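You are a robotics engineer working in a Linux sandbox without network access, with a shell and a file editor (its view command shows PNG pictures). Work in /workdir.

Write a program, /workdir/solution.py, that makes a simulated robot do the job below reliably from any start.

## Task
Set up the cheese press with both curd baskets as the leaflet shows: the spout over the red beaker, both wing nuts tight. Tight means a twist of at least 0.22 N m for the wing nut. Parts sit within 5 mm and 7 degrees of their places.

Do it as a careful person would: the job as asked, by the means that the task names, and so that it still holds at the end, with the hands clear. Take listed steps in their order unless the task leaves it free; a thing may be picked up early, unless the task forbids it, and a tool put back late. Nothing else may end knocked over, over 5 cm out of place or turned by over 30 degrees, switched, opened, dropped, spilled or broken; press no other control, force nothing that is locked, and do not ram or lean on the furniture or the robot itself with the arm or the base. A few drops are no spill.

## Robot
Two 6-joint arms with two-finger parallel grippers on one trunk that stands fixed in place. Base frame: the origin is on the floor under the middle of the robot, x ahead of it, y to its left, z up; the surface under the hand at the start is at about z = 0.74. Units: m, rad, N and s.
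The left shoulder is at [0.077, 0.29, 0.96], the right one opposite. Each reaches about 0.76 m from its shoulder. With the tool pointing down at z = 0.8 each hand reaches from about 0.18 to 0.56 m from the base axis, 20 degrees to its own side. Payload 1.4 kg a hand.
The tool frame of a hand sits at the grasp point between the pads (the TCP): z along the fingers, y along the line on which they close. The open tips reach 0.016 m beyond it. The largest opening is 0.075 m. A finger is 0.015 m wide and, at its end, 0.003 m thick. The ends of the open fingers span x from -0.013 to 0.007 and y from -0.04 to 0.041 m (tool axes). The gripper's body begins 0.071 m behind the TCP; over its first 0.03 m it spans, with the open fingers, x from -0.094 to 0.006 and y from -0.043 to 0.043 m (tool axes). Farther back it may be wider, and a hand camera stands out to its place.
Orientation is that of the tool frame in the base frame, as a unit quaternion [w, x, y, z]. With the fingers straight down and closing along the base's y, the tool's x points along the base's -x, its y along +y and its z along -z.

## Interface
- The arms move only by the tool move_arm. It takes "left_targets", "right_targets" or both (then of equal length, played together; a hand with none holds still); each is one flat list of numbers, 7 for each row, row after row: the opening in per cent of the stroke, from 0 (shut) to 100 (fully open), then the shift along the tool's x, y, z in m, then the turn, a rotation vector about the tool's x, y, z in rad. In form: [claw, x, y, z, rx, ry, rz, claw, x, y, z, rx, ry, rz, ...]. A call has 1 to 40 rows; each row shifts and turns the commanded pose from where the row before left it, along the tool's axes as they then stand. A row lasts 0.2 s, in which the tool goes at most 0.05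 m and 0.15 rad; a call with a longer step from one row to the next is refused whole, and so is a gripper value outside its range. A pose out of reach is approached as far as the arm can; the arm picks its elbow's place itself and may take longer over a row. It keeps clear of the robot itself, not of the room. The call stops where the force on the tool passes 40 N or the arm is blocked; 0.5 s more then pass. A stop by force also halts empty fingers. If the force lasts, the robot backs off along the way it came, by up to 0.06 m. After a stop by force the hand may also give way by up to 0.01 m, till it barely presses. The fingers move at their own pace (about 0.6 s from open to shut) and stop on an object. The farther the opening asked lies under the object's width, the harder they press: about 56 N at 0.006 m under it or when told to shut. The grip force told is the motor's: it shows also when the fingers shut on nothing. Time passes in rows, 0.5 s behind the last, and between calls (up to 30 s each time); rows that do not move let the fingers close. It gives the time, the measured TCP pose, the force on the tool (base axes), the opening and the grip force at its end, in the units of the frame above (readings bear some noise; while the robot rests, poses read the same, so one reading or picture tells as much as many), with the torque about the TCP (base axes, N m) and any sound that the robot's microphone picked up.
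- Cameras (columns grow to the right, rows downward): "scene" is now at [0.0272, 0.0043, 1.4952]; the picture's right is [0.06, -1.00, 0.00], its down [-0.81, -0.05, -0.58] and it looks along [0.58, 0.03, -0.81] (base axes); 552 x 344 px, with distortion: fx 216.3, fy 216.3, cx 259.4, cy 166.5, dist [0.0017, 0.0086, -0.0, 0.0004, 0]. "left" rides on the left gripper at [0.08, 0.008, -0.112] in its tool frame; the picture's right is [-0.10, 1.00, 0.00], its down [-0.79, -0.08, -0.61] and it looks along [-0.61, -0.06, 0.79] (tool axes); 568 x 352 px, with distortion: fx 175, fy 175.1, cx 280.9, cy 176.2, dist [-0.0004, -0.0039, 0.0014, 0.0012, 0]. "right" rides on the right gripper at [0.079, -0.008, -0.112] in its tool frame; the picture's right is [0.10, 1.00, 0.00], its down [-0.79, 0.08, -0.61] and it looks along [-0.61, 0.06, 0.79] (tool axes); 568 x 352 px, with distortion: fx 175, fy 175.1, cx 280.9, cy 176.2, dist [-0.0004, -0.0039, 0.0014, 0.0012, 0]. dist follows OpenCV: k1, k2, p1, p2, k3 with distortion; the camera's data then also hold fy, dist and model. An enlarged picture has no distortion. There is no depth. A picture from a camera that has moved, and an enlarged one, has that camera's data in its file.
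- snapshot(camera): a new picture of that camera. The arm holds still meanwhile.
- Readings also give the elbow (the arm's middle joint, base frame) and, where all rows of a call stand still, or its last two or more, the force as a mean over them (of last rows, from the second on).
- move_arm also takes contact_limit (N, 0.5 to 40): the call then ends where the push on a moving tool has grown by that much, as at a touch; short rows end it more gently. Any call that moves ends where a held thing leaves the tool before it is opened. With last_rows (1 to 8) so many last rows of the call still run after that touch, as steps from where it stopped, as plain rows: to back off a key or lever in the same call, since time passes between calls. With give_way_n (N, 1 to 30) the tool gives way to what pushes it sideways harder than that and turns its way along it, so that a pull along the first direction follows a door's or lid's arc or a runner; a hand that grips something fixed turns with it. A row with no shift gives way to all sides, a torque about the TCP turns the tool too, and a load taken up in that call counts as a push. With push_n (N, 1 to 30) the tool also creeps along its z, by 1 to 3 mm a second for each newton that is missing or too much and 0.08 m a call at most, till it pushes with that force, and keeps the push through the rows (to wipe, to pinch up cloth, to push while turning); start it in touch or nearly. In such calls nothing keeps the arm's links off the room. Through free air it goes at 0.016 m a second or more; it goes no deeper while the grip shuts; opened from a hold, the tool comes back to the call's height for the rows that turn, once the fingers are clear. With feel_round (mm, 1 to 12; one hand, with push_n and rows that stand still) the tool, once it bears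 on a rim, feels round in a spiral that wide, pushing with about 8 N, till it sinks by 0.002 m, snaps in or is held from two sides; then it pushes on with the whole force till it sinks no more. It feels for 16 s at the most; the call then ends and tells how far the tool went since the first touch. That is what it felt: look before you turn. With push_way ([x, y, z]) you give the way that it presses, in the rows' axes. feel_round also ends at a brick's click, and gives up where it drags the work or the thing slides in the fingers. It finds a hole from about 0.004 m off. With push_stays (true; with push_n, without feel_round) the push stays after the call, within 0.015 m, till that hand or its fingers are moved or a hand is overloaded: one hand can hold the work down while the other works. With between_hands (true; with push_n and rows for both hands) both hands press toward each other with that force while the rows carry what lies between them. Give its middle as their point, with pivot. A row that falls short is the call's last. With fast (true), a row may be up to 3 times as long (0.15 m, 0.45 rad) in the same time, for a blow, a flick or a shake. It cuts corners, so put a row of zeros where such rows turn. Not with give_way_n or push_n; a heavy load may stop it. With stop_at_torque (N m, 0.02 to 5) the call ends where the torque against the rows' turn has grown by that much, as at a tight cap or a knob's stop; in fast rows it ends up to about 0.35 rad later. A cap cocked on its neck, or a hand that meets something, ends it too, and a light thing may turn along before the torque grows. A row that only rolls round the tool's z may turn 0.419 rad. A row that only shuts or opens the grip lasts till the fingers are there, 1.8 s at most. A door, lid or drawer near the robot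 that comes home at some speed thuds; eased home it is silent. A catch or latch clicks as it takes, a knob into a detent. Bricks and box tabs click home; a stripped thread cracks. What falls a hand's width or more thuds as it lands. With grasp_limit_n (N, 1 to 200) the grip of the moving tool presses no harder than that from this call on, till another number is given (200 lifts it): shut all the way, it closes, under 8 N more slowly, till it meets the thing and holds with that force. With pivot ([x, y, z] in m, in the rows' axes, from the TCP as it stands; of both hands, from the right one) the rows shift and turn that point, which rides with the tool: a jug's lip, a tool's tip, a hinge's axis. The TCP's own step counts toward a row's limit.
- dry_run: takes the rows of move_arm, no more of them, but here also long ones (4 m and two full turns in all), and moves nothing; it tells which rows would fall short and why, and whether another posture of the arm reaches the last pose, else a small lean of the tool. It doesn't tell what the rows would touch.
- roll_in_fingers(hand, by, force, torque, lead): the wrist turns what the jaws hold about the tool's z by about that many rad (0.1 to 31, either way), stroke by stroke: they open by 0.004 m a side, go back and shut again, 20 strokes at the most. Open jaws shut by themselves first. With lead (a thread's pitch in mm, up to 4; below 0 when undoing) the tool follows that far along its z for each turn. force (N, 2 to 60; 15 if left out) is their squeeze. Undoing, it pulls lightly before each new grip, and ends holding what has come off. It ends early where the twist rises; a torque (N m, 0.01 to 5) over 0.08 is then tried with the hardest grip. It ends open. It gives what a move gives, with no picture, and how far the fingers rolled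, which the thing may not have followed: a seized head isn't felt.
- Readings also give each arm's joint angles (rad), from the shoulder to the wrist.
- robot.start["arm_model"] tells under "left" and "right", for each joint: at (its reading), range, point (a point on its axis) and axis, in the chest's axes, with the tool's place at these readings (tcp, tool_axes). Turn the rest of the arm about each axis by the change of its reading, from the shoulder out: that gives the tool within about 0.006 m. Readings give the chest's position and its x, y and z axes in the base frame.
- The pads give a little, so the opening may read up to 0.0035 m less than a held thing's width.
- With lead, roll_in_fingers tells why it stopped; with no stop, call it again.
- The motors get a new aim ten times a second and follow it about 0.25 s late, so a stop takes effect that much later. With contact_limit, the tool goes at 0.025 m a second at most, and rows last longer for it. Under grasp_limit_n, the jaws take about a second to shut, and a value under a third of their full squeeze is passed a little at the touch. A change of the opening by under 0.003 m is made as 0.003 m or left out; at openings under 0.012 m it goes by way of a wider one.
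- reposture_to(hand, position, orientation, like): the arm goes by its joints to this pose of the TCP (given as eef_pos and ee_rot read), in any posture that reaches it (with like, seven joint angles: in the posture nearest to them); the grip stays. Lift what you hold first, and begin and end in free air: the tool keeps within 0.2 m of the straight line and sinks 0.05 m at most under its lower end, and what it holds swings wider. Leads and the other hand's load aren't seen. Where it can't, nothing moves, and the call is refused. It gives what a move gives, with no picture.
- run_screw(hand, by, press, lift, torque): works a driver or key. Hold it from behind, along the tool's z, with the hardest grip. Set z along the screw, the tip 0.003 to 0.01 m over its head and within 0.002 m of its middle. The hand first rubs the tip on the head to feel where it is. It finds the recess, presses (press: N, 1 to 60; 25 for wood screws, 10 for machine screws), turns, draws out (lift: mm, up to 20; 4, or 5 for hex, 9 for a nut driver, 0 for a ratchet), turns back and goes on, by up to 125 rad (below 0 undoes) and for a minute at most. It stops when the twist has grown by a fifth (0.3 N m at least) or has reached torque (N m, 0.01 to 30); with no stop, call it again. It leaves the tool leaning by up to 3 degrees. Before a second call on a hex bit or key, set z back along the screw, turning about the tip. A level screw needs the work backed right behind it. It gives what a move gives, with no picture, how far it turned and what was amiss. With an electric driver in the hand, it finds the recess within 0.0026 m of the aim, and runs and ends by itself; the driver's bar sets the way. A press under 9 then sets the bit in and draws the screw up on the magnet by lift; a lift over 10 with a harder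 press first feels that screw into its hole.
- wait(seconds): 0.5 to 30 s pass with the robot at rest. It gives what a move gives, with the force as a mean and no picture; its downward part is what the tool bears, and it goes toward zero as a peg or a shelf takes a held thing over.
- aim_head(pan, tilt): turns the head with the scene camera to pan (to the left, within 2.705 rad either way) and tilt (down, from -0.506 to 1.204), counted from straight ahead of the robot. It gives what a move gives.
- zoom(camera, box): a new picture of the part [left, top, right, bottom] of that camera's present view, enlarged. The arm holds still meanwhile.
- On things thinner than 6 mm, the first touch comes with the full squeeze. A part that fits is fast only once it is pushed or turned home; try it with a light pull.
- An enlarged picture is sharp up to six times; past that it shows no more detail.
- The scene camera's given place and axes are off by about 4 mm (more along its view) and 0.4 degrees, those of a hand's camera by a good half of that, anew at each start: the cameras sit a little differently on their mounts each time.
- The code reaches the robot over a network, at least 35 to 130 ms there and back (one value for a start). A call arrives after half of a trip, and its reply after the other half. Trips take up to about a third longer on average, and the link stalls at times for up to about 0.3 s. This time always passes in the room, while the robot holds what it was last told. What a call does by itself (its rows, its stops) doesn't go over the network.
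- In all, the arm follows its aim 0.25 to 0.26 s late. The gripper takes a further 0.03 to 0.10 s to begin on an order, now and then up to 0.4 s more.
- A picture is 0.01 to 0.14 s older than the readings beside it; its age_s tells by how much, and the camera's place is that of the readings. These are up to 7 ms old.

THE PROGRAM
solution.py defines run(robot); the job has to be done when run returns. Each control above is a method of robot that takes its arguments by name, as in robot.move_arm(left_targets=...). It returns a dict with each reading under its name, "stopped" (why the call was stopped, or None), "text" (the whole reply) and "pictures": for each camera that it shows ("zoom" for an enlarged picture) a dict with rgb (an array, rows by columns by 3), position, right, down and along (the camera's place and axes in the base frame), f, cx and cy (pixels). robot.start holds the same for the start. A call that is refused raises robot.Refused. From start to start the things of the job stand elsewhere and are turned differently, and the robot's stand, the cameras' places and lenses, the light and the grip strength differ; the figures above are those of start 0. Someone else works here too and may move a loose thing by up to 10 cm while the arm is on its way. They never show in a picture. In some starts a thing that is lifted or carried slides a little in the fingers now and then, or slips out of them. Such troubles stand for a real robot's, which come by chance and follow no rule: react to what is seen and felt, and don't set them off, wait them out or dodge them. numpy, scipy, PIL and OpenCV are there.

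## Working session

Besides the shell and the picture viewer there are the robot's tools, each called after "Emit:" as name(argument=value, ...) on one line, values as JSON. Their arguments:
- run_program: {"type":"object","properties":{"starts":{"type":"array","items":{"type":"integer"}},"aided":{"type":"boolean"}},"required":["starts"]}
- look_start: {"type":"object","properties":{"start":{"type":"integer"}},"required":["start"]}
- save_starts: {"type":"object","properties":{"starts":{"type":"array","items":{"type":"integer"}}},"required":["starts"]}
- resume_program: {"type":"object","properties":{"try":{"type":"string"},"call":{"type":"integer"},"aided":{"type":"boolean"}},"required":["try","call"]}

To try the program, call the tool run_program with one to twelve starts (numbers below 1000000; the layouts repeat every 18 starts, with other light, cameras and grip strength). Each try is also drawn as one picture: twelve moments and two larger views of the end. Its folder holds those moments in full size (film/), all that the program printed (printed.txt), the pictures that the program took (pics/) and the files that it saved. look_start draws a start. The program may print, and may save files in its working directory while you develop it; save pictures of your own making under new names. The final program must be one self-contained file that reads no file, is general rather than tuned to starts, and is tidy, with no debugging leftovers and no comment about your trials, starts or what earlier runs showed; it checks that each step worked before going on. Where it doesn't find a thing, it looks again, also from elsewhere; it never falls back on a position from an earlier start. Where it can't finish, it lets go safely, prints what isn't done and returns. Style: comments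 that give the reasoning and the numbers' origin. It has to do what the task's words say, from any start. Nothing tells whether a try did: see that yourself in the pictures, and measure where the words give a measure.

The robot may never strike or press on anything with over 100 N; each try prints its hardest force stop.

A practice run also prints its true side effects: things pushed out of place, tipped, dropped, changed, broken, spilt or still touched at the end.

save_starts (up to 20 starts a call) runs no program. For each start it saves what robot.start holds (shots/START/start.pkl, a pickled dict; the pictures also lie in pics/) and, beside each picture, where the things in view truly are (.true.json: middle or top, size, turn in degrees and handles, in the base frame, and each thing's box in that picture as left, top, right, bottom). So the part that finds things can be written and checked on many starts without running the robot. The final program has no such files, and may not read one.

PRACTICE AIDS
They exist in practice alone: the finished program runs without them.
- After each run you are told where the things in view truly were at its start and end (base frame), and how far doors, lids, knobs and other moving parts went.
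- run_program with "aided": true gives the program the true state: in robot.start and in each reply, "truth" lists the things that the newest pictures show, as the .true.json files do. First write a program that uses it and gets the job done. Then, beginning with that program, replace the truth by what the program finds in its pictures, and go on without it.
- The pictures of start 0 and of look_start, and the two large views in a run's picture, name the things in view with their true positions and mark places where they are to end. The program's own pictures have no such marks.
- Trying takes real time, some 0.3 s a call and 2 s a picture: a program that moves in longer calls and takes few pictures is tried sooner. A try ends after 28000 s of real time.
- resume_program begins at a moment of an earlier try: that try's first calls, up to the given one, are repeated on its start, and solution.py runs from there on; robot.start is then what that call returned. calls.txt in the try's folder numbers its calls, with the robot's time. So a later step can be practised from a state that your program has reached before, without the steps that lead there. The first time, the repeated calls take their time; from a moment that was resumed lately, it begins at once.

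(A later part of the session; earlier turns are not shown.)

Emit:
run_program(starts=[163,164,165,166,167,168,169,170,171,173,175,190])

```text
start 163: the program ran to its end; ended at 1687 s after 1542 calls; force stops 0; side effects: none; picture: runs/062_start163/film.png
truly, at the start (base frame, m): press base middle [0.451, 0.06, 0.851], turned -175.0 degrees; whey beaker middle [0.286, 0.012, 0.756], turned -163.0 degrees; spouted tray middle [0.297, -0.145, 0.749], turned -156.0 degrees; drip plate middle [0.519, -0.15, 0.752], turned -104.0 degrees; curd basket middle [0.287, 0.241, 0.766], turned 110.0 degrees; wooden follower middle [0.28, 0.418, 0.756], turned -92.0 degrees; curd basket middle [0.488, 0.248, 0.766], turned 9.0 degrees; wooden follower middle [0.559, 0.427, 0.756], turned -32.0 degrees; press bar middle [0.548, -0.377, 0.749], turned -176.0 degrees; steel washer middle [0.36, -0.291, 0.757], turned -93.0 degrees; steel washer middle [0.407, -0.293, 0.757], turned -93.0 degrees; wing nut middle [0.492, -0.257, 0.748], turned -90.0 degrees; wing nut middle [0.312, -0.288, 0.759], turned -93.0 degrees; parts board middle [0.335, -0.29, 0.748], turned -93.0 degrees
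truly, at the end (base frame, m): press base middle [0.45, 0.061, 0.851], turned -175.0 degrees; whey beaker middle [0.445, 0.12, 0.779], turned 23.0 degrees; spouted tray middle [0.453, 0.047, 0.807], turned -176.0 degrees; drip plate middle [0.451, 0.037, 0.866], turned -141.0 degrees; curd basket middle [0.452, 0.037, 0.827], turned -128.0 degrees; wooden follower middle [0.451, 0.037, 0.845], turned 102.0 degrees; curd basket middle [0.452, 0.036, 0.891], turned 9.0 degrees; wooden follower middle [0.452, 0.037, 0.909], turned -77.0 degrees; press bar middle [0.453, 0.037, 0.934], turned -176.0 degrees; steel washer middle [0.365, 0.03, 0.943], turned -117.0 degrees; steel washer middle [0.54, 0.044, 0.944], turned -125.0 degrees; wing nut middle [0.364, 0.03, 0.956], turned -121.0 degrees; wing nut middle [0.54, 0.044, 0.956], turned 64.0 degrees
Trouble: the right arm was stopped in row 5 (right hand): the held thing left the tool; the commanded pose is now the measured one.
The press is set up.

start 164: the program ran to its end; ended at 1768 s after 1690 calls; force stops 0; side effects: none; picture: runs/062_start164/film.png
truly, at the start (base frame, m): press base middle [0.368, 0.137, 0.851], turned 178.0 degrees; whey beaker middle [0.335, 0.47, 0.756], turned 92.0 degrees; spouted tray middle [0.239, -0.052, 0.749], turned -98.0 degrees; drip plate middle [0.421, -0.04, 0.752], turned -86.0 degrees; curd basket middle [0.361, 0.315, 0.766], turned 88.0 degrees; wooden follower middle [0.247, 0.615, 0.756], turned -179.0 degrees; curd basket middle [0.464, 0.475, 0.766], turned -121.0 degrees; wooden follower middle [0.514, 0.318, 0.756], turned -112.0 degrees; press bar middle [0.424, -0.355, 0.749], turned 6.0 degrees; steel washer middle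 [0.373, -0.194, 0.757], turned -92.0 degrees; steel washer middle [0.42, -0.196, 0.757], turned -92.0 degrees; wing nut middle [0.187, 0.05, 0.748], turned 147.0 degrees; wing nut middle [0.591, -0.121, 0.748], turned -75.0 degrees; parts board middle [0.348, -0.193, 0.748], turned -92.0 degrees; leaflet middle [0.706, 0.181, 0.873], turned -93.0 degrees
truly, at the end (base frame, m): press base middle [0.367, 0.14, 0.851], turned 178.0 degrees; whey beaker middle [0.37, 0.198, 0.779], turned 50.0 degrees; spouted tray middle [0.367, 0.127, 0.807], turned 178.0 degrees; drip plate middle [0.367, 0.114, 0.866], turned -101.0 degrees; curd basket middle [0.365, 0.115, 0.827], turned 72.0 degrees; wooden follower middle [0.366, 0.115, 0.845], turned 66.0 degrees; curd basket middle [0.366, 0.115, 0.891], turned 180.0 degrees; wooden follower middle [0.367, 0.116, 0.909], turned 156.0 degrees; press bar middle [0.367, 0.115, 0.934], turned -2.0 degrees; steel washer middle [0.454, 0.111, 0.944], turned -54.0 degrees; steel washer middle [0.278, 0.119, 0.943], turned -102.0 degrees; wing nut middle [0.454, 0.112, 0.956], turned 73.0 degrees; wing nut middle [0.278, 0.119, 0.956], turned -39.0 degrees
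Trouble: the left arm was stopped in row 4 (left hand): the held thing left the tool; the commanded pose is now the measured one.
Trouble: the left arm was stopped in row 1 (left hand): the held thing left the tool; the commanded pose is now the measured one.
The press is set up.

start 165: the program ran to its end; ended at 3187 s after 3085 calls; force stops 0; side effects: none; picture: runs/062_start165/film.png
truly, at the start (base frame, m): press base middle [0.505, 0.175, 0.851], turned 89.0 degrees; whey beaker middle [0.309, 0.168, 0.756], turned -13.0 degrees; spouted tray middle [0.344, -0.066, 0.749], turned -85.0 degrees; drip plate middle [0.575, -0.042, 0.752], turned -128.0 degrees; curd basket middle [0.325, 0.278, 0.766], turned 147.0 degrees; wooden follower middle [0.311, 0.425, 0.756], turned 173.0 degrees; curd basket middle [0.46, 0.368, 0.766], turned -91.0 degrees; wooden follower middle [0.511, 0.544, 0.756], turned -16.0 degrees; press bar middle [0.433, -0.304, 0.749], turned -157.0 degrees; steel washer middle [0.456, -0.187, 0.757], turned -99.0 degrees; steel washer middle [0.502, -0.194, 0.757], turned -99.0 degrees; wing nut middle [0.298, -0.193, 0.748], turned -86.0 degrees; wing nut middle [0.607, -0.166, 0.748], turned -25.0 degrees; parts board middle [0.431, -0.183, 0.748], turned -99.0 degrees
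truly, at the end (base frame, m): press base middle [0.506, 0.18, 0.851], turned 91.0 degrees; whey beaker middle [0.565, 0.18, 0.779], turned 87.0 degrees; spouted tray middle [0.492, 0.18, 0.806], turned 91.0 degrees; drip plate middle [0.482, 0.176, 0.867], turned -119.0 degrees; curd basket middle [0.482, 0.179, 0.891], turned 164.0 degrees; wooden follower middle [0.482, 0.178, 0.845], turned 83.0 degrees; curd basket middle [0.482, 0.178, 0.827], turned -158.0 degrees; wooden follower middle [0.482, 0.179, 0.909], turned -56.0 degrees; press bar middle [0.482, 0.179, 0.934], turned 90.0 degrees; steel washer middle [0.482, 0.268, 0.944], turned -31.0 degrees; steel washer middle [0.482, 0.092, 0.944], turned -117.0 degrees; wing nut middle [0.483, 0.092, 0.956], turned 41.0 degrees; wing nut middle [0.481, 0.268, 0.957], turned -89.0 degrees
Trouble: the basket is not where it was.
Trouble: the wing nut does not come down.
The press is set up.

start 166: the program ran to its end; ended at 1719 s after 1566 calls; force stops 0; side effects: none; picture: runs/062_start166/film.png
truly, at the start (base frame, m): press base middle [0.481, 0.146, 0.851], turned -85.0 degrees; whey beaker middle [0.255, 0.089, 0.756], turned 176.0 degrees; spouted tray middle [0.32, -0.055, 0.749], turned -90.0 degrees; drip plate middle [0.559, -0.059, 0.752], turned 14.0 degrees; curd basket middle [0.267, 0.265, 0.766], turned -120.0 degrees; wooden follower middle [0.314, 0.55, 0.756], turned 14.0 degrees; curd basket middle [0.569, 0.356, 0.766], turned 31.0 degrees; wooden follower middle [0.433, 0.453, 0.756], turned 78.0 degrees; press bar middle [0.312, -0.309, 0.749], turned 54.0 degrees; steel washer middle [0.42, -0.168, 0.757], turned -90.0 degrees; steel washer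 middle [0.467, -0.168, 0.757], turned -90.0 degrees; wing nut middle [0.213, -0.028, 0.748], turned 90.0 degrees; wing nut middle [0.259, -0.152, 0.748], turned -60.0 degrees; parts board middle [0.395, -0.168, 0.748], turned -90.0 degrees
truly, at the end (base frame, m): press base middle [0.481, 0.146, 0.851], turned -85.0 degrees; whey beaker middle [0.421, 0.142, 0.779], turned -89.0 degrees; spouted tray middle [0.496, 0.147, 0.807], turned -85.0 degrees; drip plate middle [0.506, 0.149, 0.866], turned 32.0 degrees; curd basket middle [0.505, 0.148, 0.827], turned 93.0 degrees; wooden follower middle [0.506, 0.148, 0.845], turned -12.0 degrees; curd basket middle [0.505, 0.149, 0.891], turned 26.0 degrees; wooden follower middle [0.505, 0.148, 0.909], turned 63.0 degrees; press bar middle [0.504, 0.148, 0.934], turned -85.0 degrees; steel washer middle [0.497, 0.236, 0.943], turned -62.0 degrees; steel washer middle [0.512, 0.06, 0.944], turned -72.0 degrees; wing nut middle [0.513, 0.06, 0.956], turned 65.0 degrees; wing nut middle [0.497, 0.236, 0.956], turned -132.0 degrees
Trouble: the tray is not where it was.
The press is set up.

start 167: the program ran to its end; ended at 1818 s after 1594 calls; force stops 0; side effects: none; picture: runs/062_start167/film.png
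truly, at the start (base frame, m): press base middle [0.444, 0.059, 0.851], turned 89.0 degrees; whey beaker middle [0.593, 0.113, 0.756], turned -152.0 degrees; spouted tray middle [0.404, -0.16, 0.749], turned -87.0 degrees; drip plate middle [0.638, -0.062, 0.752], turned -112.0 degrees; curd basket middle [0.41, 0.289, 0.766], turned -93.0 degrees; wooden follower middle [0.431, 0.435, 0.756], turned 109.0 degrees; curd basket middle [0.566, 0.293, 0.766], turned -111.0 degrees; wooden follower middle [0.673, 0.436, 0.756], turned 65.0 degrees; press bar middle [0.485, -0.335, 0.749], turned 3.0 degrees; steel washer middle [0.484, -0.269, 0.757], turned -90.0 degrees; steel washer middle [0.531, -0.269, 0.757], turned -90.0 degrees; wing nut middle [0.574, -0.205, 0.748], turned -151.0 degrees; wing nut middle [0.624, -0.271, 0.748], turned -153.0 degrees; parts board middle [0.459, -0.269, 0.748], turned -90.0 degrees
truly, at the end (base frame, m): press base middle [0.443, 0.059, 0.851], turned 89.0 degrees; whey beaker middle [0.502, 0.057, 0.779], turned -123.0 degrees; spouted tray middle [0.43, 0.059, 0.807], turned 89.0 degrees; drip plate middle [0.419, 0.061, 0.866], turned -106.0 degrees; curd basket middle [0.419, 0.06, 0.827], turned -151.0 degrees; wooden follower middle [0.419, 0.059, 0.845], turned 68.0 degrees; curd basket middle [0.419, 0.06, 0.891], turned -168.0 degrees; wooden follower middle [0.42, 0.061, 0.909], turned 33.0 degrees; press bar middle [0.419, 0.059, 0.934], turned 89.0 degrees; steel washer middle [0.417, -0.029, 0.943], turned 3.0 degrees; steel washer middle [0.422, 0.147, 0.944], turned 27.0 degrees; wing nut middle [0.421, 0.147, 0.956], turned 133.0 degrees; wing nut middle [0.417, -0.029, 0.956], turned -66.0 degrees
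The press is set up.

start 168: the program ran to its end; ended at 2009 s after 1786 calls; force stops 0; side effects: none; picture: runs/062_start168/film.png
truly, at the start (base frame, m): press base middle [0.502, 0.062, 0.851], turned -96.0 degrees; whey beaker middle [0.349, 0.096, 0.756], turned -36.0 degrees; spouted tray middle [0.362, -0.14, 0.749], turned -96.0 degrees; drip plate middle [0.56, -0.153, 0.752], turned -62.0 degrees; curd basket middle [0.34, 0.27, 0.766], turned -74.0 degrees; wooden follower middle [0.43, 0.507, 0.756], turned -114.0 degrees; curd basket middle [0.5, 0.255, 0.766], turned -90.0 degrees; wooden follower middle [0.579, 0.402, 0.756], turned 132.0 degrees; press bar middle [0.394, -0.347, 0.749], turned 8.0 degrees; steel washer middle [0.47, -0.268, 0.757], turned -90.0 degrees; steel washer middle [0.517, -0.268, 0.757], turned -90.0 degrees; wing nut middle [0.553, -0.328, 0.748], turned 17.0 degrees; wing nut middle [0.273, 0.056, 0.748], turned -99.0 degrees; parts board middle [0.445, -0.268, 0.748], turned -90.0 degrees
truly, at the end (base frame, m): press base middle [0.501, 0.061, 0.851], turned -97.0 degrees; whey beaker middle [0.443, 0.069, 0.779], turned -33.0 degrees; spouted tray middle [0.515, 0.06, 0.807], turned -97.0 degrees; drip plate middle [0.525, 0.057, 0.866], turned -60.0 degrees; curd basket middle [0.526, 0.06, 0.827], turned 139.0 degrees; wooden follower middle [0.526, 0.058, 0.845], turned -172.0 degrees; curd basket middle [0.526, 0.059, 0.891], turned -76.0 degrees; wooden follower middle [0.526, 0.058, 0.909], turned 96.0 degrees; press bar middle [0.525, 0.059, 0.934], turned 83.0 degrees; steel washer middle [0.515, -0.029, 0.943], turned -126.0 degrees; steel washer middle [0.536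, 0.145, 0.944], turned 22.0 degrees; wing nut middle [0.535, 0.146, 0.956], turned 98.0 degrees; wing nut middle [0.514, -0.029, 0.956], turned 175.0 degrees
The press is set up.

start 169: the program ran to its end; ended at 1910 s after 1747 calls; force stops 0; side effects: none; picture: runs/062_start169/film.png
truly, at the start (base frame, m): press base middle [0.526, 0.05, 0.851], turned -90.0 degrees; whey beaker middle [0.341, 0.142, 0.756], turned 155.0 degrees; spouted tray middle [0.42, -0.151, 0.749], turned -86.0 degrees; drip plate middle [0.647, -0.155, 0.752], turned 84.0 degrees; curd basket middle [0.385, 0.316, 0.766], turned 2.0 degrees; wooden follower middle [0.382, 0.474, 0.756], turned -30.0 degrees; curd basket middle [0.596, 0.243, 0.766], turned -159.0 degrees; wooden follower middle [0.623, 0.407, 0.756], turned 83.0 degrees; press bar middle [0.493, -0.438, 0.749], turned -62.0 degrees; steel washer middle [0.468, -0.254, 0.757], turned -89.0 degrees; steel washer middle [0.515, -0.253, 0.757], turned -89.0 degrees; wing nut middle [0.545, -0.126, 0.748], turned 120.0 degrees; wing nut middle [0.352, -0.35, 0.748], turned 38.0 degrees; parts board middle [0.443, -0.255, 0.748], turned -89.0 degrees
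truly, at the end (base frame, m): press base middle [0.51, 0.037, 0.851], turned -99.0 degrees; whey beaker middle [0.451, 0.045, 0.779], turned -135.0 degrees; spouted tray middle [0.525, 0.034, 0.807], turned -99.0 degrees; drip plate middle [0.537, 0.032, 0.866], turned 95.0 degrees; curd basket middle [0.535, 0.034, 0.827], turned -117.0 degrees; wooden follower middle [0.536, 0.033, 0.845], turned -39.0 degrees; curd basket middle [0.535, 0.032, 0.891], turned -148.0 degrees; wooden follower middle [0.536, 0.032, 0.909], turned 44.0 degrees; press bar middle [0.534, 0.034, 0.934], turned 81.0 degrees; steel washer middle [0.521, -0.053, 0.943], turned -128.0 degrees; steel washer middle [0.548, 0.12, 0.944], turned 18.0 degrees; wing nut middle [0.521, -0.054, 0.956], turned -114.0 degrees; wing nut middle [0.547, 0.12, 0.956], turned 126.0 degrees
The press is set up.

start 170: the program ran to its end; ended at 1621 s after 1507 calls; force stops 0; side effects: none; picture: runs/062_start170/film.png
truly, at the start (base frame, m): press base middle [0.446, 0.204, 0.851], turned -79.0 degrees; whey beaker middle [0.279, 0.246, 0.756], turned 130.0 degrees; spouted tray middle [0.407, 0.002, 0.749], turned -85.0 degrees; drip plate middle [0.334, -0.265, 0.752], turned -83.0 degrees; curd basket middle [0.336, 0.471, 0.766], turned 155.0 degrees; wooden follower middle [0.32, 0.655, 0.756], turned -40.0 degrees; curd basket middle [0.52, 0.421, 0.766], turned 3.0 degrees; wooden follower middle [0.617, 0.556, 0.756], turned -119.0 degrees; press bar middle [0.506, -0.235, 0.749], turned -103.0 degrees; steel washer middle [0.336, -0.113, 0.757], turned -96.0 degrees; steel washer middle [0.383, -0.117, 0.757], turned -96.0 degrees; wing nut middle [0.274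, -0.116, 0.756], turned -51.0 degrees; wing nut middle [0.283, 0.035, 0.748], turned -9.0 degrees; parts board middle [0.311, -0.11, 0.748], turned -96.0 degrees
truly, at the end (base frame, m): press base middle [0.446, 0.204, 0.851], turned -79.0 degrees; whey beaker middle [0.389, 0.193, 0.779], turned 72.0 degrees; spouted tray middle [0.46, 0.206, 0.807], turned -79.0 degrees; drip plate middle [0.47, 0.208, 0.866], turned -74.0 degrees; curd basket middle [0.471, 0.209, 0.827], turned 59.0 degrees; wooden follower middle [0.471, 0.209, 0.845], turned -79.0 degrees; curd basket middle [0.47, 0.208, 0.891], turned -14.0 degrees; wooden follower middle [0.47, 0.208, 0.909], turned -138.0 degrees; press bar middle [0.469, 0.208, 0.934], turned -79.0 degrees; steel washer middle [0.453, 0.295, 0.943], turned -36.0 degrees; steel washer middle [0.485, 0.122, 0.944], turned -54.0 degrees; wing nut middle [0.454, 0.295, 0.956], turned -115.0 degrees; wing nut middle [0.486, 0.122, 0.956], turned 71.0 degrees
Trouble: the drip plate is not where it was.
The press is set up.

start 171: the program ran to its end; ended at 1799 s after 1615 calls; force stops 0; side effects: none; picture: runs/062_start171/film.png
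truly, at the start (base frame, m): press base middle [0.38, 0.067, 0.851], turned -10.0 degrees; whey beaker middle [0.317, 0.27, 0.756], turned 166.0 degrees; spouted tray middle [0.233, -0.132, 0.749], turned -97.0 degrees; drip plate middle [0.456, -0.124, 0.752], turned -81.0 degrees; curd basket middle [0.21, 0.293, 0.766], turned -175.0 degrees; wooden follower middle [0.278, 0.448, 0.756], turned 136.0 degrees; curd basket middle [0.455, 0.264, 0.766], turned 109.0 degrees; wooden follower middle [0.526, 0.427, 0.756], turned -2.0 degrees; press bar middle [0.339, -0.338, 0.749], turned -173.0 degrees; steel washer middle [0.356, -0.24, 0.757], turned -88.0 degrees; steel washer middle [0.403, -0.238, 0.757], turned -88.0 degrees; wing nut middle [0.239, -0.408, 0.748], turned 170.0 degrees; wing nut middle [0.547, -0.229, 0.748], turned 145.0 degrees; parts board middle [0.331, -0.24, 0.748], turned -88.0 degrees; leaflet middle [0.707, 0.081, 0.873], turned -80.0 degrees
truly, at the end (base frame, m): press base middle [0.38, 0.068, 0.851], turned -10.0 degrees; whey beaker middle [0.369, 0.01, 0.779], turned 51.0 degrees; spouted tray middle [0.382, 0.083, 0.806], turned -10.0 degrees; drip plate middle [0.383, 0.092, 0.867], turned -84.0 degrees; curd basket middle [0.384, 0.092, 0.891], turned 41.0 degrees; wooden follower middle [0.384, 0.091, 0.845], turned -15.0 degrees; curd basket middle [0.385, 0.091, 0.827], turned 93.0 degrees; wooden follower middle [0.385, 0.092, 0.909], turned -32.0 degrees; press bar middle [0.384, 0.092, 0.934], turned -10.0 degrees; steel washer middle [0.47, 0.075, 0.944], turned -83.0 degrees; steel washer middle [0.297, 0.108, 0.944], turned -99.0 degrees; wing nut middle [0.471, 0.077, 0.957], turned 161.0 degrees; wing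 nut middle [0.297, 0.107, 0.956], turned 53.0 degrees
Trouble: the wing nut is not seen in the hand.
The press is set up.

start 173: the program ran to its end; ended at 1728 s after 1582 calls; force stops 0; side effects: none; picture: runs/062_start173/film.png
truly, at the start (base frame, m): press base middle [0.426, 0.15, 0.851], turned -90.0 degrees; whey beaker middle [0.263, 0.215, 0.756], turned -106.0 degrees; spouted tray middle [0.305, -0.048, 0.749], turned -91.0 degrees; drip plate middle [0.499, -0.065, 0.752], turned -90.0 degrees; curd basket middle [0.41, 0.363, 0.766], turned -81.0 degrees; wooden follower middle [0.352, 0.538, 0.756], turned 167.0 degrees; curd basket middle [0.563, 0.355, 0.766], turned -1.0 degrees; wooden follower middle [0.49, 0.561, 0.756], turned -41.0 degrees; press bar middle [0.447, -0.3, 0.749], turned -178.0 degrees; steel washer middle [0.531, -0.205, 0.757], turned -81.0 degrees; steel washer middle [0.578, -0.197, 0.757], turned -81.0 degrees; wing nut middle [0.32, -0.204, 0.748], turned -130.0 degrees; wing nut middle [0.59, 0.114, 0.748], turned 38.0 degrees; parts board middle [0.506, -0.208, 0.748], turned -81.0 degrees
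truly, at the end (base frame, m): press base middle [0.426, 0.151, 0.851], turned -90.0 degrees; whey beaker middle [0.368, 0.151, 0.779], turned -16.0 degrees; spouted tray middle [0.441, 0.15, 0.807], turned -90.0 degrees; drip plate middle [0.452, 0.151, 0.866], turned -82.0 degrees; curd basket middle [0.45, 0.152, 0.827], turned -148.0 degrees; wooden follower middle [0.451, 0.151, 0.845], turned 107.0 degrees; curd basket middle [0.451, 0.151, 0.891], turned -1.0 degrees; wooden follower middle [0.451, 0.151, 0.909], turned -91.0 degrees; press bar middle [0.451, 0.152, 0.934], turned -90.0 degrees; steel washer middle [0.451, 0.063, 0.943], turned 16.0 degrees; steel washer middle [0.45, 0.239, 0.944], turned 29.0 degrees; wing nut middle [0.45, 0.239, 0.956], turned 75.0 degrees; wing nut middle [0.451, 0.063, 0.956], turned -117.0 degrees
Trouble: the tray is not where it was.
Trouble: the left arm was stopped in row 7 (left hand): the held thing left the tool; the commanded pose is now the measured one.
The press is set up.

start 175: the program ran to its end; ended at 2217 s after 2065 calls; force stops 0; side effects: none; picture: runs/062_start175/film.png
truly, at the start (base frame, m): press base middle [0.535, 0.074, 0.851], turned 0.0 degrees; whey beaker middle [0.336, -0.101, 0.756], turned 20.0 degrees; spouted tray middle [0.455, -0.156, 0.749], turned 102.0 degrees; drip plate middle [0.682, -0.137, 0.752], turned 129.0 degrees; curd basket middle [0.412, 0.261, 0.766], turned 156.0 degrees; wooden follower middle [0.42, 0.398, 0.756], turned 160.0 degrees; curd basket middle [0.683, 0.29, 0.766], turned -97.0 degrees; wooden follower middle [0.664, 0.454, 0.756], turned 7.0 degrees; press bar middle [0.447, -0.475, 0.749], turned 176.0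 degrees; steel washer middle [0.502, -0.269, 0.757], turned -91.0 degrees; steel washer middle [0.549, -0.27, 0.757], turned -91.0 degrees; wing nut middle [0.68, -0.313, 0.748], turned 103.0 degrees; wing nut middle [0.332, -0.276, 0.748], turned -112.0 degrees; parts board middle [0.477, -0.269, 0.748], turned -91.0 degrees
truly, at the end (base frame, m): press base middle [0.499, 0.076, 0.851], turned -6.0 degrees; whey beaker middle [0.493, 0.017, 0.779], turned -72.0 degrees; spouted tray middle [0.502, 0.089, 0.807], turned -7.0 degrees; drip plate middle [0.503, 0.098, 0.866], turned 153.0 degrees; curd basket middle [0.504, 0.099, 0.827], turned 143.0 degrees; wooden follower middle [0.503, 0.097, 0.845], turned 164.0 degrees; curd basket middle [0.503, 0.098, 0.891], turned -135.0 degrees; wooden follower middle [0.503, 0.097, 0.909], turned -21.0 degrees; press bar middle [0.501, 0.1, 0.934], turned 174.0 degrees; steel washer middle [0.589, 0.09, 0.944], turned 11.0 degrees; steel washer middle [0.414, 0.109, 0.943], turned -107.0 degrees; wing nut middle [0.414, 0.109, 0.956], turned -96.0 degrees; wing nut middle [0.589, 0.091, 0.956], turned 69.0 degrees
Trouble: the left arm was stopped in row 5 (left hand): the held thing left the tool; the commanded pose is now the measured one.
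The press is set up.

start 190: the program ran to its end; ended at 1776 s after 1658 calls; force stops 0; side effects: none; picture: runs/062_start190/film.png
truly, at the start (base frame, m): press base middle [0.331, 0.072, 0.851], turned -88.0 degrees; whey beaker middle [0.506, 0.132, 0.756], turned -121.0 degrees; spouted tray middle [0.229, -0.134, 0.749], turned -105.0 degrees; drip plate middle [0.536, -0.047, 0.752], turned -83.0 degrees; curd basket middle [0.253, 0.281, 0.766], turned 4.0 degrees; wooden follower middle [0.288, 0.457, 0.756], turned -136.0 degrees; curd basket middle [0.471, 0.31, 0.766], turned 65.0 degrees; wooden follower middle [0.526, 0.464, 0.756], turned 173.0 degrees; press bar middle [0.404, -0.439, 0.749], turned 138.0 degrees; steel washer middle [0.452, -0.165, 0.757], turned -84.0 degrees; steel washer middle [0.498, -0.16, 0.757], turned -84.0 degrees; wing nut middle [0.18, 0.112, 0.748], turned 65.0 degrees; wing nut middle [0.431, -0.292, 0.748], turned 162.0 degrees; parts board middle [0.427, -0.168, 0.748], turned -84.0 degrees
truly, at the end (base frame, m): press base middle [0.331, 0.071, 0.851], turned -89.0 degrees; whey beaker middle [0.271, 0.072, 0.779], turned -179.0 degrees; spouted tray middle [0.343, 0.072, 0.806], turned -89.0 degrees; drip plate middle [0.357, 0.072, 0.867], turned -49.0 degrees; curd basket middle [0.356, 0.072, 0.891], turned 150.0 degrees; wooden follower middle [0.356, 0.072, 0.845], turned 125.0 degrees; curd basket middle [0.355, 0.071, 0.827], turned -38.0 degrees; wooden follower middle [0.356, 0.072, 0.909], turned 113.0 degrees; press bar middle [0.354, 0.072, 0.934], turned -89.0 degrees; steel washer middle [0.355, -0.016, 0.944], turned -103.0 degrees; steel washer middle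 [0.353, 0.16, 0.944], turned -96.0 degrees; wing nut middle [0.353, 0.16, 0.956], turned 7.0 degrees; wing nut middle [0.356, -0.016, 0.957], turned -178.0 degrees
The press is set up.
```

```bash
cd /workdir && cmp solution.py keep/sol_062.py && echo same && wc -l solution.py && python -m py_compile solution.py && echo compiles; grep -nE "open\(|pickle|\.load\(|imwrite|imread|truth|\.save\(" solution.py | head -20; ls runs | tail -15
```

```text
same
2600 solution.py
compiles
061_start28
061_start64
061_start82
062_start163
062_start164
062_start165
062_start166
062_start167
062_start168
062_start169
062_start170
062_start171
062_start173
062_start175
062_start190
```

```bash
cd /workdir && for d in runs/062_*; do echo "== $d"; cat $d/printed.txt | tail -15; done
```

```text
== runs/062_start163
Trouble: the right arm was stopped in row 5 (right hand): the held thing left the tool; the commanded pose is now the measured one.
The press is set up.
== runs/062_start164
Trouble: the left arm was stopped in row 4 (left hand): the held thing left the tool; the commanded pose is now the measured one.
Trouble: the left arm was stopped in row 1 (left hand): the held thing left the tool; the commanded pose is now the measured one.
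The press is set up.
== runs/062_start165
Trouble: the basket is not where it was.
Trouble: the wing nut does not come down.
The press is set up.
== runs/062_start166
Trouble: the tray is not where it was.
The press is set up.
== runs/062_start167
The press is set up.
== runs/062_start168
The press is set up.
== runs/062_start169
The press is set up.
== runs/062_start170
Trouble: the drip plate is not where it was.
The press is set up.
== runs/062_start171
Trouble: the wing nut is not seen in the hand.
The press is set up.
== runs/062_start173
Trouble: the tray is not where it was.
Trouble: the left arm was stopped in row 7 (left hand): the held thing left the tool; the commanded pose is now the measured one.
The press is set up.
== runs/062_start175
Trouble: the left arm was stopped in row 5 (left hand): the held thing left the tool; the commanded pose is now the measured one.
The press is set up.
== runs/062_start190
The press is set up.
```

```bash
cd /workdir && grep -niE "trial|earlier run|start [0-9]|starts\b|layout|debug|todo|xxx|practice|tried" solution.py | head -30; sed -n 1,60p solution.py
```

```text
393:        """Starts afresh from this pose in the base frame, from now on riding on the parent."""
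922:        trials = [self.refine(pose) for pose in self.rough_poses()]
923:        _, self.score, self.pose = max(trials, key=lambda trial: trial[0])
1455:    def trial(self, thing, kind, picture, pose):
1470:        world, trials = self.world, []
1475:            rivals = [self.trial(rival, KINDS[kind.rival], picture, poses[0] @ spin(Z, turn))[0]
1478:            trials += [trial for trial in (self.trial(thing, kind, picture, pose) for pose in poses)
1479:                       if trial[0] > max(rivals, default=0)]
1480:            if kind.small and any(proved and worth > 1.4 for worth, proved, *_ in trials):
1482:        _, proved, pose, fit = max(trials, key=lambda trial: trial[0], default=[False] * 4)
1654:            # After a trouble, chance has a say, so that the same grasp is not tried forever.
"""Sets up the cheese press in the leaflet's order.

The arms' readings are degrees off, while the parts fit within a millimetre.  So the program
keeps one Kalman filter over the arms' errors, the cameras' mounts and every part's pose, and
feeds it with edge-model fits from enlarged pictures.  Contact is sensed as lag: the soft arm
falls behind its command when something bears it.

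Poses are 4x4 matrices, in metres and radians.  The parts' sizes are written in millimetres;
they were measured in enlarged pictures of the parts.
"""
from contextlib import contextmanager, suppress
from functools import cached_property
from itertools import product

import cv2
import numpy as np
from scipy.linalg import block_diag
from scipy.sparse.csgraph import dijkstra
from scipy.spatial import ConvexHull
from scipy.spatial.transform import Rotation

MM = 1e-3
DEG = np.pi / 180
X, Y, Z = range(3)
TABLE = 0.74    # height of the table top, from the task
RANDOM = np.random.default_rng(0)   # all searches draw from this, so a run can be repeated


class Trouble(Exception):
    """A step did not work out."""


class Slip(Trouble):
    """What the fingers held has left them."""


# ---------------------------------------------------------------------------- poses

def shift(offset):
    """The pose (or poses) that only shifts."""
    offset = np.asarray(offset, float)
    pose = np.zeros(offset.shape[:-1] + (4, 4)) + np.eye(4)
    pose[..., :3, 3] = offset
    return pose


def rise(height):
    """The pose (or poses) that only shifts along z."""
    return shift(np.multiply.outer(height, [0, 0, 1]))


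def spin(axis, angle):
    """The pose (or poses) that only turns about X, Y or Z."""
    angle = np.asarray(angle, float)
    i, j = (axis + 1) % 3, (axis + 2) % 3
    pose = np.zeros(angle.shape + (4, 4)) + np.eye(4)
    pose[..., i, i] = pose[..., j, j] = np.cos(angle)
    pose[..., j, i] = np.sin(angle)
    pose[..., i, j] = -np.sin(angle)
    return pose
```

```bash
cd /workdir && ls runs/062_start165 | head; ls runs/062_start165/film | head -20; wc -l runs/062_start165/calls.txt; grep -n "does not come down" -B70 -A25 solution.py | sed -n 1,170p
```

```text
calls.txt
film
film.png
pics
printed.txt
solution.py
00_0s.png
01_68s.png
02_151s.png
03_308s.png
04_596s.png
05_818s.png
06_1126s.png
07_1543s.png
08_2103s.png
09_2456s.png
10_2867s.png
11_3187s.png
3085 runs/062_start165/calls.txt
2515-        if costs.min() == np.inf:
2516-            return
2517-        grip = inverse(self.press.pose()) @ tools[costs.argmin()]
2518-        self.park(self.other(arm))
2519-        arm.opening = 0.03
2520-        self.travel(arm, self.press.pose() @ grip @ rise(-0.04))
2521-        if not self.sees(arm.camera, self.press):
2522-            raise Trouble('the press is not where it was')
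2523-        arm.settle(self.press.pose() @ grip, within=1 * MM)
2524-        start = arm.pose()
2525-        try:
2526-            arm.grip(0, grasp_limit_n=200)
2527-            # The soft arm stretches by a few centimetres before the press follows.
2528-            for share in np.arange(0.15, 2.5, 0.15):
2529-                arm.glide(shift(share * pull) @ start, 3 * MM)
2530-                if (arm.pose() - start)[:3, 3] @ pull > 0.9 * PULL ** 2:
2531-                    break
2532-        finally:
2533-            moved = shift((arm.pose() - start)[:3, 3])
2534-            arm.glide(moved @ start)
2535-            arm.grip(0.03)
2536-            arm.glide(moved @ start @ rise(-0.04))
2537-        # It has turned about the rod by some degrees as it trailed.
2538-        rod = shift([np.sign(grip[0, 3]) * ROD_X * MM, 0, 0])
2539-        turns = rod @ spin(Z, np.arange(-12, 13, 4) * DEG) @ inverse(rod)
2540-        poses = moved @ self.press.pose() @ turns
2541-        self.press.loosen(self.press.rests(4, 2))
2542-        if not (self.suppose(self.scene, self.press, poses) and self.sees(arm.camera, self.press)):
2543-            raise Trouble('the press is not seen after the pull')
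2544-
2545-    def screw(self, seat, tight):
2546-        """Sets a nut on and turns it down to its washer, or till it is tight; returns how far."""
2547-        self.fill(seat)
2548-        nut, bar = seat.part, self.bar.part
2549-        self.suspect = nut
2550-        swing = max((Swing(self, arm, nut) for arm in self.arms),
2551-                    key=lambda swing: swing.span - swing.cost / 2)
2552-        arm, total, fast = swing.arm, 0, False
2553-        if swing.span < 90 * DEG:
2554-            raise Trouble('neither hand can swing round the wing nut')
2555-
2556-        def height():
2557-            """Finds the wings; returns how far the nut is above its washer.
2558-
2559-            Under one nut alone the bar gives way and tilts, so a level bar's height counts too.
2560-            """
2561-            nut.loosen(np.diag(sigmas(0.1, 0.3, 0.1, 10) ** 2))
2562-            bar.loosen(bar.doubts(0.2, 0.15, 0.1, 0.1))
2563-            self.press.loosen(self.press.rests(0.5, 0.3))
2564-            turns = nut.local @ spin(Z, np.arange(6) * np.pi / 6)
2565-            if not self.suppose(arm.camera, nut, turns, [bar, self.press]):
2566-                raise Trouble('the wing nut is not seen on its rod')
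2567-            over_bar = inverse(np.array([bar.local, self.bar.place])) @ nut.local
2568-            return over_bar[:, 2, 3].min() - BAR.height - WASHER.height
2569-
2570-        self.park(self.other(arm))
2571-        arm.opening = STRADDLE
2572-        self.travel(arm, swing.clear())
2573-        height()
2574-        arm.settle(swing.clear(), within=1.5 * MM)
2575-        try:
2576-            swing.enter()
2577-            for _ in range(70):     # 7 mm of thread are 35 of the shortest strokes
2578-                above = height()
2579-                if fast and above < 2.5 * MM or not tight and above < 0.5 * MM:
2580-                    return total
2581-                # The stop comes about a millimetre after the washer is touched.
2582-                step = 6 if above < 1 * MM else 25 if above < 2.5 * MM else 180
2583-                turned, fast = swing.stroke(step * DEG, 5 * MM * (above > 5 * MM), self.twists)
2584-                total += turned
2585:            raise Trouble('the wing nut does not come down')
2586-        finally:
2587-            arm.grip(STRADDLE)
2588-            arm.glide(swing.clear())
2589-
2590-
2591-def run(robot):
2592-    job = Job(robot)
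2593-    try:
2594-        job.work()
2595-    except Exception as trouble:    # whatever it is, the hands still have to let go
2596-        print(f'Given up: {trouble}.')
2597-    for _ in range(3):
2598-        with suppress(Trouble, robot.Refused):
2599-            job.clear_hands()
2600-    print('Not done: ' + '; '.join(job.undone) + '.' if job.undone else 'The press is set up.')
```

View /workdir/runs/062_start165/film.png

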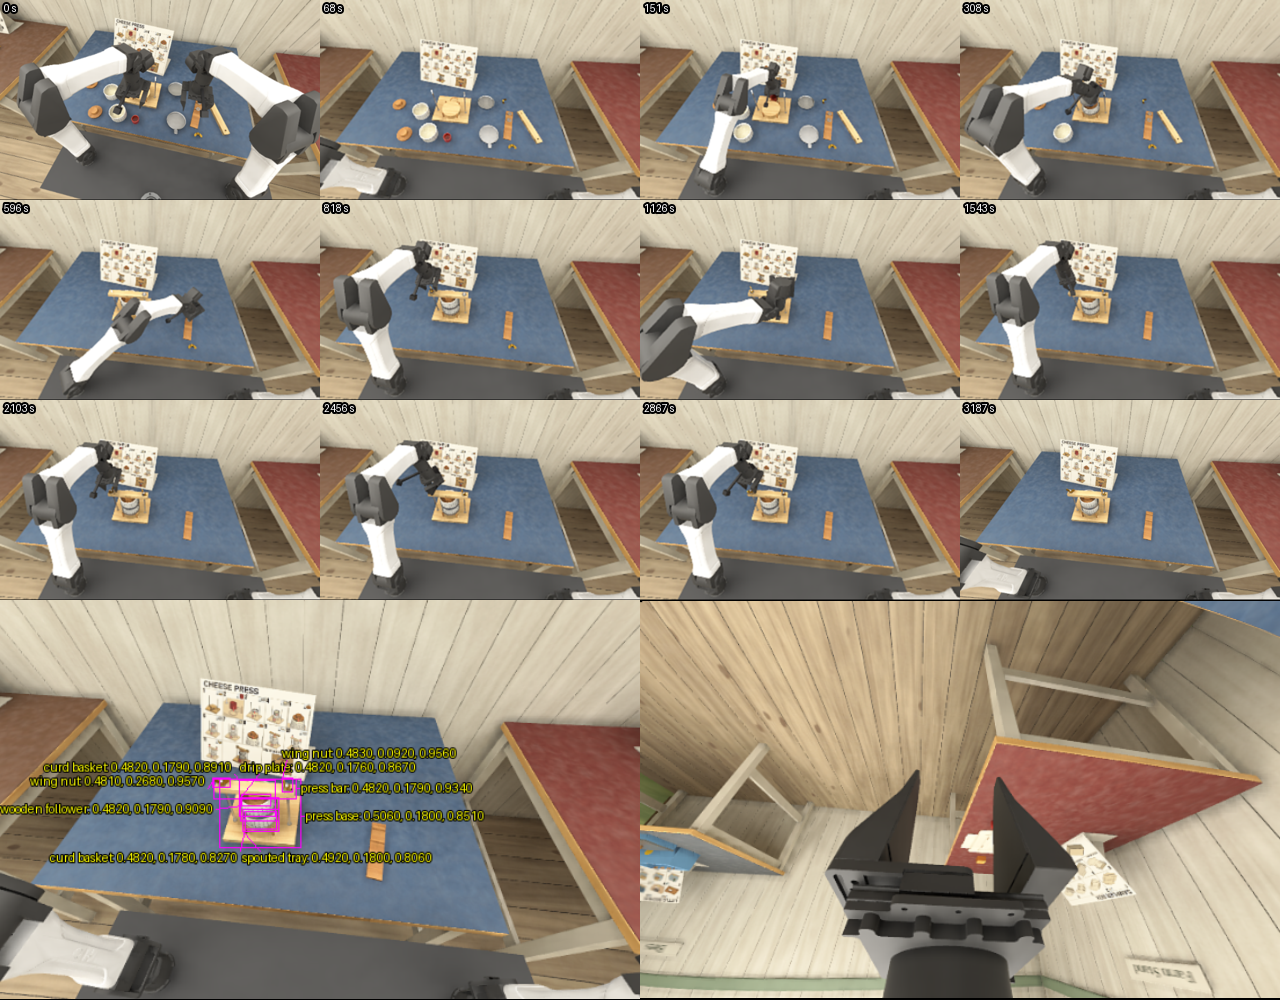

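```bash
cd /workdir && grep -n "class Swing" -A150 solution.py | sed -n 1,175p
```

```text
1701:class Swing:
1702-    """One hand's swing about a nut.
1703-
1704-    Far from the shoulder the wrist's ranges allow it only if the lean changes on the way.
1705-    """
1706-
1707-    def __init__(self, world, arm, nut):
1708-        self.arm, self.nut = arm, nut
1709-        bearing = np.arctan2(*(nut.pose() - arm.foot)[1::-1, 3])
1710-        headings, leans = bearing - np.arange(-30, 31) * NOTCH, np.arange(17) * NOTCH
1711-        tools = self.poses(headings[:, None], leans)
1712-        costs = hand_costs(world, arm, tools, STRADDLE, nut, 0)
1713-        costs[arm.solve(tools)[..., 2] < -0.72] = np.inf    # a swing overshoots at the elbow
1714-        changes = np.abs(np.subtract.outer(leans, leans)) / NOTCH
1715-        tolls = np.where(changes < 2.5, 0.05 * changes ** 2, np.inf)
1716-        best, paths = (0, []), [(0, [])] * len(leans)
1717-        for row, gains in enumerate(1 - costs / 10):
1718-            offers = np.array([worth for worth, _ in paths]) - tolls
1719-            paths = [(offer.max() + gain, paths[offer.argmax()][1] + [(row, column)])
1720-                     if gain > -np.inf else (0, [])
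1721-                     for column, (offer, gain) in enumerate(zip(offers, gains))]
1722-            best = max(best, *paths)
1723-        rows, columns = np.array(best[1] or [(0, 0)]).T
1724-        # From 100 degrees on, two strokes make half a turn, so only the best 110 are used.
1725-        count = min(len(rows), 23)
1726-        window = np.convolve(costs[rows, columns], np.ones(count), 'valid')
1727-        kept = slice(window.argmin(), window.argmin() + count)
1728-        self.start, self.leans = headings[rows[kept][0]], leans[columns[kept]]
1729-        self.span, self.cost = (count - 1) * NOTCH, window.min() / count
1730-        self.swung = self.span / 2
1731-
1732-    def poses(self, headings, leans):
1733-        """Tool poses with the fingers' lowest corner 3 mm over the washer, centred on the hub."""
1734-        beyond = np.interp(leans, np.array([0, 30, 45, 65, 90]) * DEG, [-7.5, -3, 1, 8, 12])
1735-        above = np.interp(leans, np.array([60, 90]) * DEG, [3, 7])
1736-        return (shift(self.nut.pose()[:3, 3]) @ spin(Z, headings)
1737-                @ shift(np.stack([beyond, 0 * beyond, above], -1) * MM)
1738-                @ spin(Y, -leans) @ DOWN @ shift(-TIP_CORNERS[0]))
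1739-
1740-    def tool(self, swung):
1741-        """The tool's pose (or poses) after it has swung so far."""
1742-        return self.poses(self.start - swung,
1743-                          np.interp(swung, np.arange(len(self.leans)) * NOTCH, self.leans))
1744-
1745-    def move(self, end, sink=0):
1746-        swung = np.linspace(self.swung, end, int(abs(end - self.swung) / NOTCH) + 2)[1:]
1747-        self.swung = end
1748-        self.arm.sweep(rise(-sink) @ self.tool(swung), 12 * MM)
1749-
1750-    def enter(self):
1751-        """Centres the open fingers round the nut; they clear its wings by 7 mm."""
1752-        self.arm.settle(self.tool(self.swung), within=1 * MM)
1753-        if length(self.arm.miss(self.tool(self.swung), PAD)) > 7 * MM:
1754-            raise Trouble('a finger is caught on the wing nut')
1755-
1756-    def clear(self):
1757-        """The tool's pose when it is drawn back from the nut."""
1758-        return self.tool(self.swung) @ rise(-0.03)
1759-
1760-    def bite(self):
1761-        """Swings back as far as a hold can be had, and shuts.  Returns the wings' play there.
1762-
1763-        The tips hold with the wings -6 to 5 degrees ahead of the closing line.  The hub holds
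1764-        from 75 to 102 degrees; under load the wings then fall back to 66, against the fingers.
1765-        """
1766-        ahead = (self.start + np.pi / 2 - heading(self.nut.pose()) + 6 * DEG) % np.pi - 6 * DEG
1767-        by_tips = ahead < 75 * DEG
1768-        self.move(max(0, ahead - (5 if by_tips else 102) * DEG))
1769-        self.enter()
1770-        self.arm.grip(0, grasp_limit_n=200)
1771-        if self.arm.width < 1.5 * MM:
1772-            raise Trouble('the fingers missed the wing nut on its rod')
1773-        return 0 if by_tips else ahead - self.swung - 66 * DEG
1774-
1775-    def stroke(self, step, sink, twists):
1776-        """Turns the nut on, feeling after each step.  Returns how far, and whether it is tight.
1777-
1778-        The hand aims lower by sink, to keep a nut down till its thread has taken.
1779-        twists gathers the readings, most of which are those of free running.  At its stop the
1780-        nut and the wrist together yield a degree for 0.08 N m.
1781-        """
1782-        arm, play = self.arm, self.bite()
1783-        first, width, twist, strained = self.swung, arm.width, 0, 0
1784-        with suppress(Slip):
1785-            if sink:
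1786-                self.move(first, sink)
1787-            # The limit on strained steps is for a press that turns before the twist is reached.
1788-            while self.swung < self.span and twist < TIGHT and strained < play + 16 * DEG:
1789-                size = step if twist < TIGHT / 3 else 2 * DEG
1790-                self.move(min(self.span, self.swung + size), sink)
1791-                twist = arm.wrench[5] - np.median(twists)
1792-                twists.append(arm.wrench[5])
1793-                strained = strained + size if twist > TIGHT / 2 else 0
1794-        tight = abs(arm.width - width) < 3 * MM and (
1795-            twist > TIGHT or twist > 0.7 * TIGHT and strained > play + 16 * DEG)
1796-        turned = self.swung - first
1797-        arm.grip(STRADDLE)
1798-        self.nut.local = self.nut.local @ rise(-PITCH * turned / (2 * np.pi))
1799-        self.move(self.span / 2)
1800-        arm.restate()
1801-        return turned, tight
1802-
1803-
1804-# ---------------------------------------------------------------------------- finding the parts
1805-
1806-def parked(arm):
1807-    return np.array([1.5 * arm.sign, 0, -0.1, -0.3, 0, 0])
1808-
1809-
1810-class Surveyor(World):
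1811-    """Finds the parts and the arms' errors."""
1812-
1813-    def park(self, arm):
1814-        """Swings the arm out to its side, where it hides nothing on the table."""
1815-        if travel_cost(arm.joints, parked(arm)) > 0.03:
1816-            self.travel(arm, parked(arm))
1817-            arm.restate()
1818-
1819-    def unfold(self):
1820-        """Raises both hands straight up, then parks them, before anything has been seen."""
1821-        for arm in self.arms:
1822-            raised = arm.joints - [0, 0.5, 0, 0, 0, 0]
1823-            with suppress(Trouble):     # a planned route then has to do it
1824-                for goal in (raised, np.r_[parked(arm)[0], raised[1:]], parked(arm)):
1825-                    arm.follow(np.linspace(arm.aim(), goal, 20)[1:], 40 * MM)
1826-
1827-    def viewpoints(self, arm, points, distance, room, leans=(-0.3, 0.8), count=600):
1828-        """Random postures in which the arm's camera looks at a point from about that far."""
1829-        bearing = np.arctan2(*(points - arm.foot[:3, 3]).T[1::-1])
1830-        tools = (spin(Z, bearing + RANDOM.normal(0, 0.6, count))
1831-                 @ spin(Y, -RANDOM.uniform(*leans, count)) @ DOWN
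1832-                 @ spin(Z, RANDOM.normal(0, 0.6, count)))
1833-        # The point is to lie in the picture's upper half, which the hand does not fill.
1834-        sight = RANDOM.normal([0, -0.3, 1], [0.25, 0.15, 0], (count, 3))
1835-        sight *= (distance * RANDOM.uniform(0.8, 1.25, count) / length(sight))[:, None]
1836-        tools[:, :3, 3] = points - (tools @ arm.camera.local @ shift(sight))[:, :3, 3]
1837-        joints = arm.solve(tools)
1838-        joints = joints[leeway(joints) > 0.08]
1839-        return joints[self.room(arm, joints, arm.opening) > room][:40] if len(joints) else []
1840-
1841-    def calibrate(self, arm):
1842-        """Learns the arm's errors by looking at the press from where they show most."""
1843-        def worth(joints):
1844-            effort = 1 + travel_cost(arm.joints, joints)
1845-            with arm.as_if_at(joints):
1846-                doubt = self.belief.doubt(arm.camera, self.press).diagonal()
1847-                seen = self.outline(arm.camera, self.press)[1]
1848-            return np.sqrt(doubt[:3].sum() + 0.04 * doubt[3:].sum()) * seen ** 2 / effort
1849-
1850-        self.park(self.other(arm))
1851-        views = 0
```

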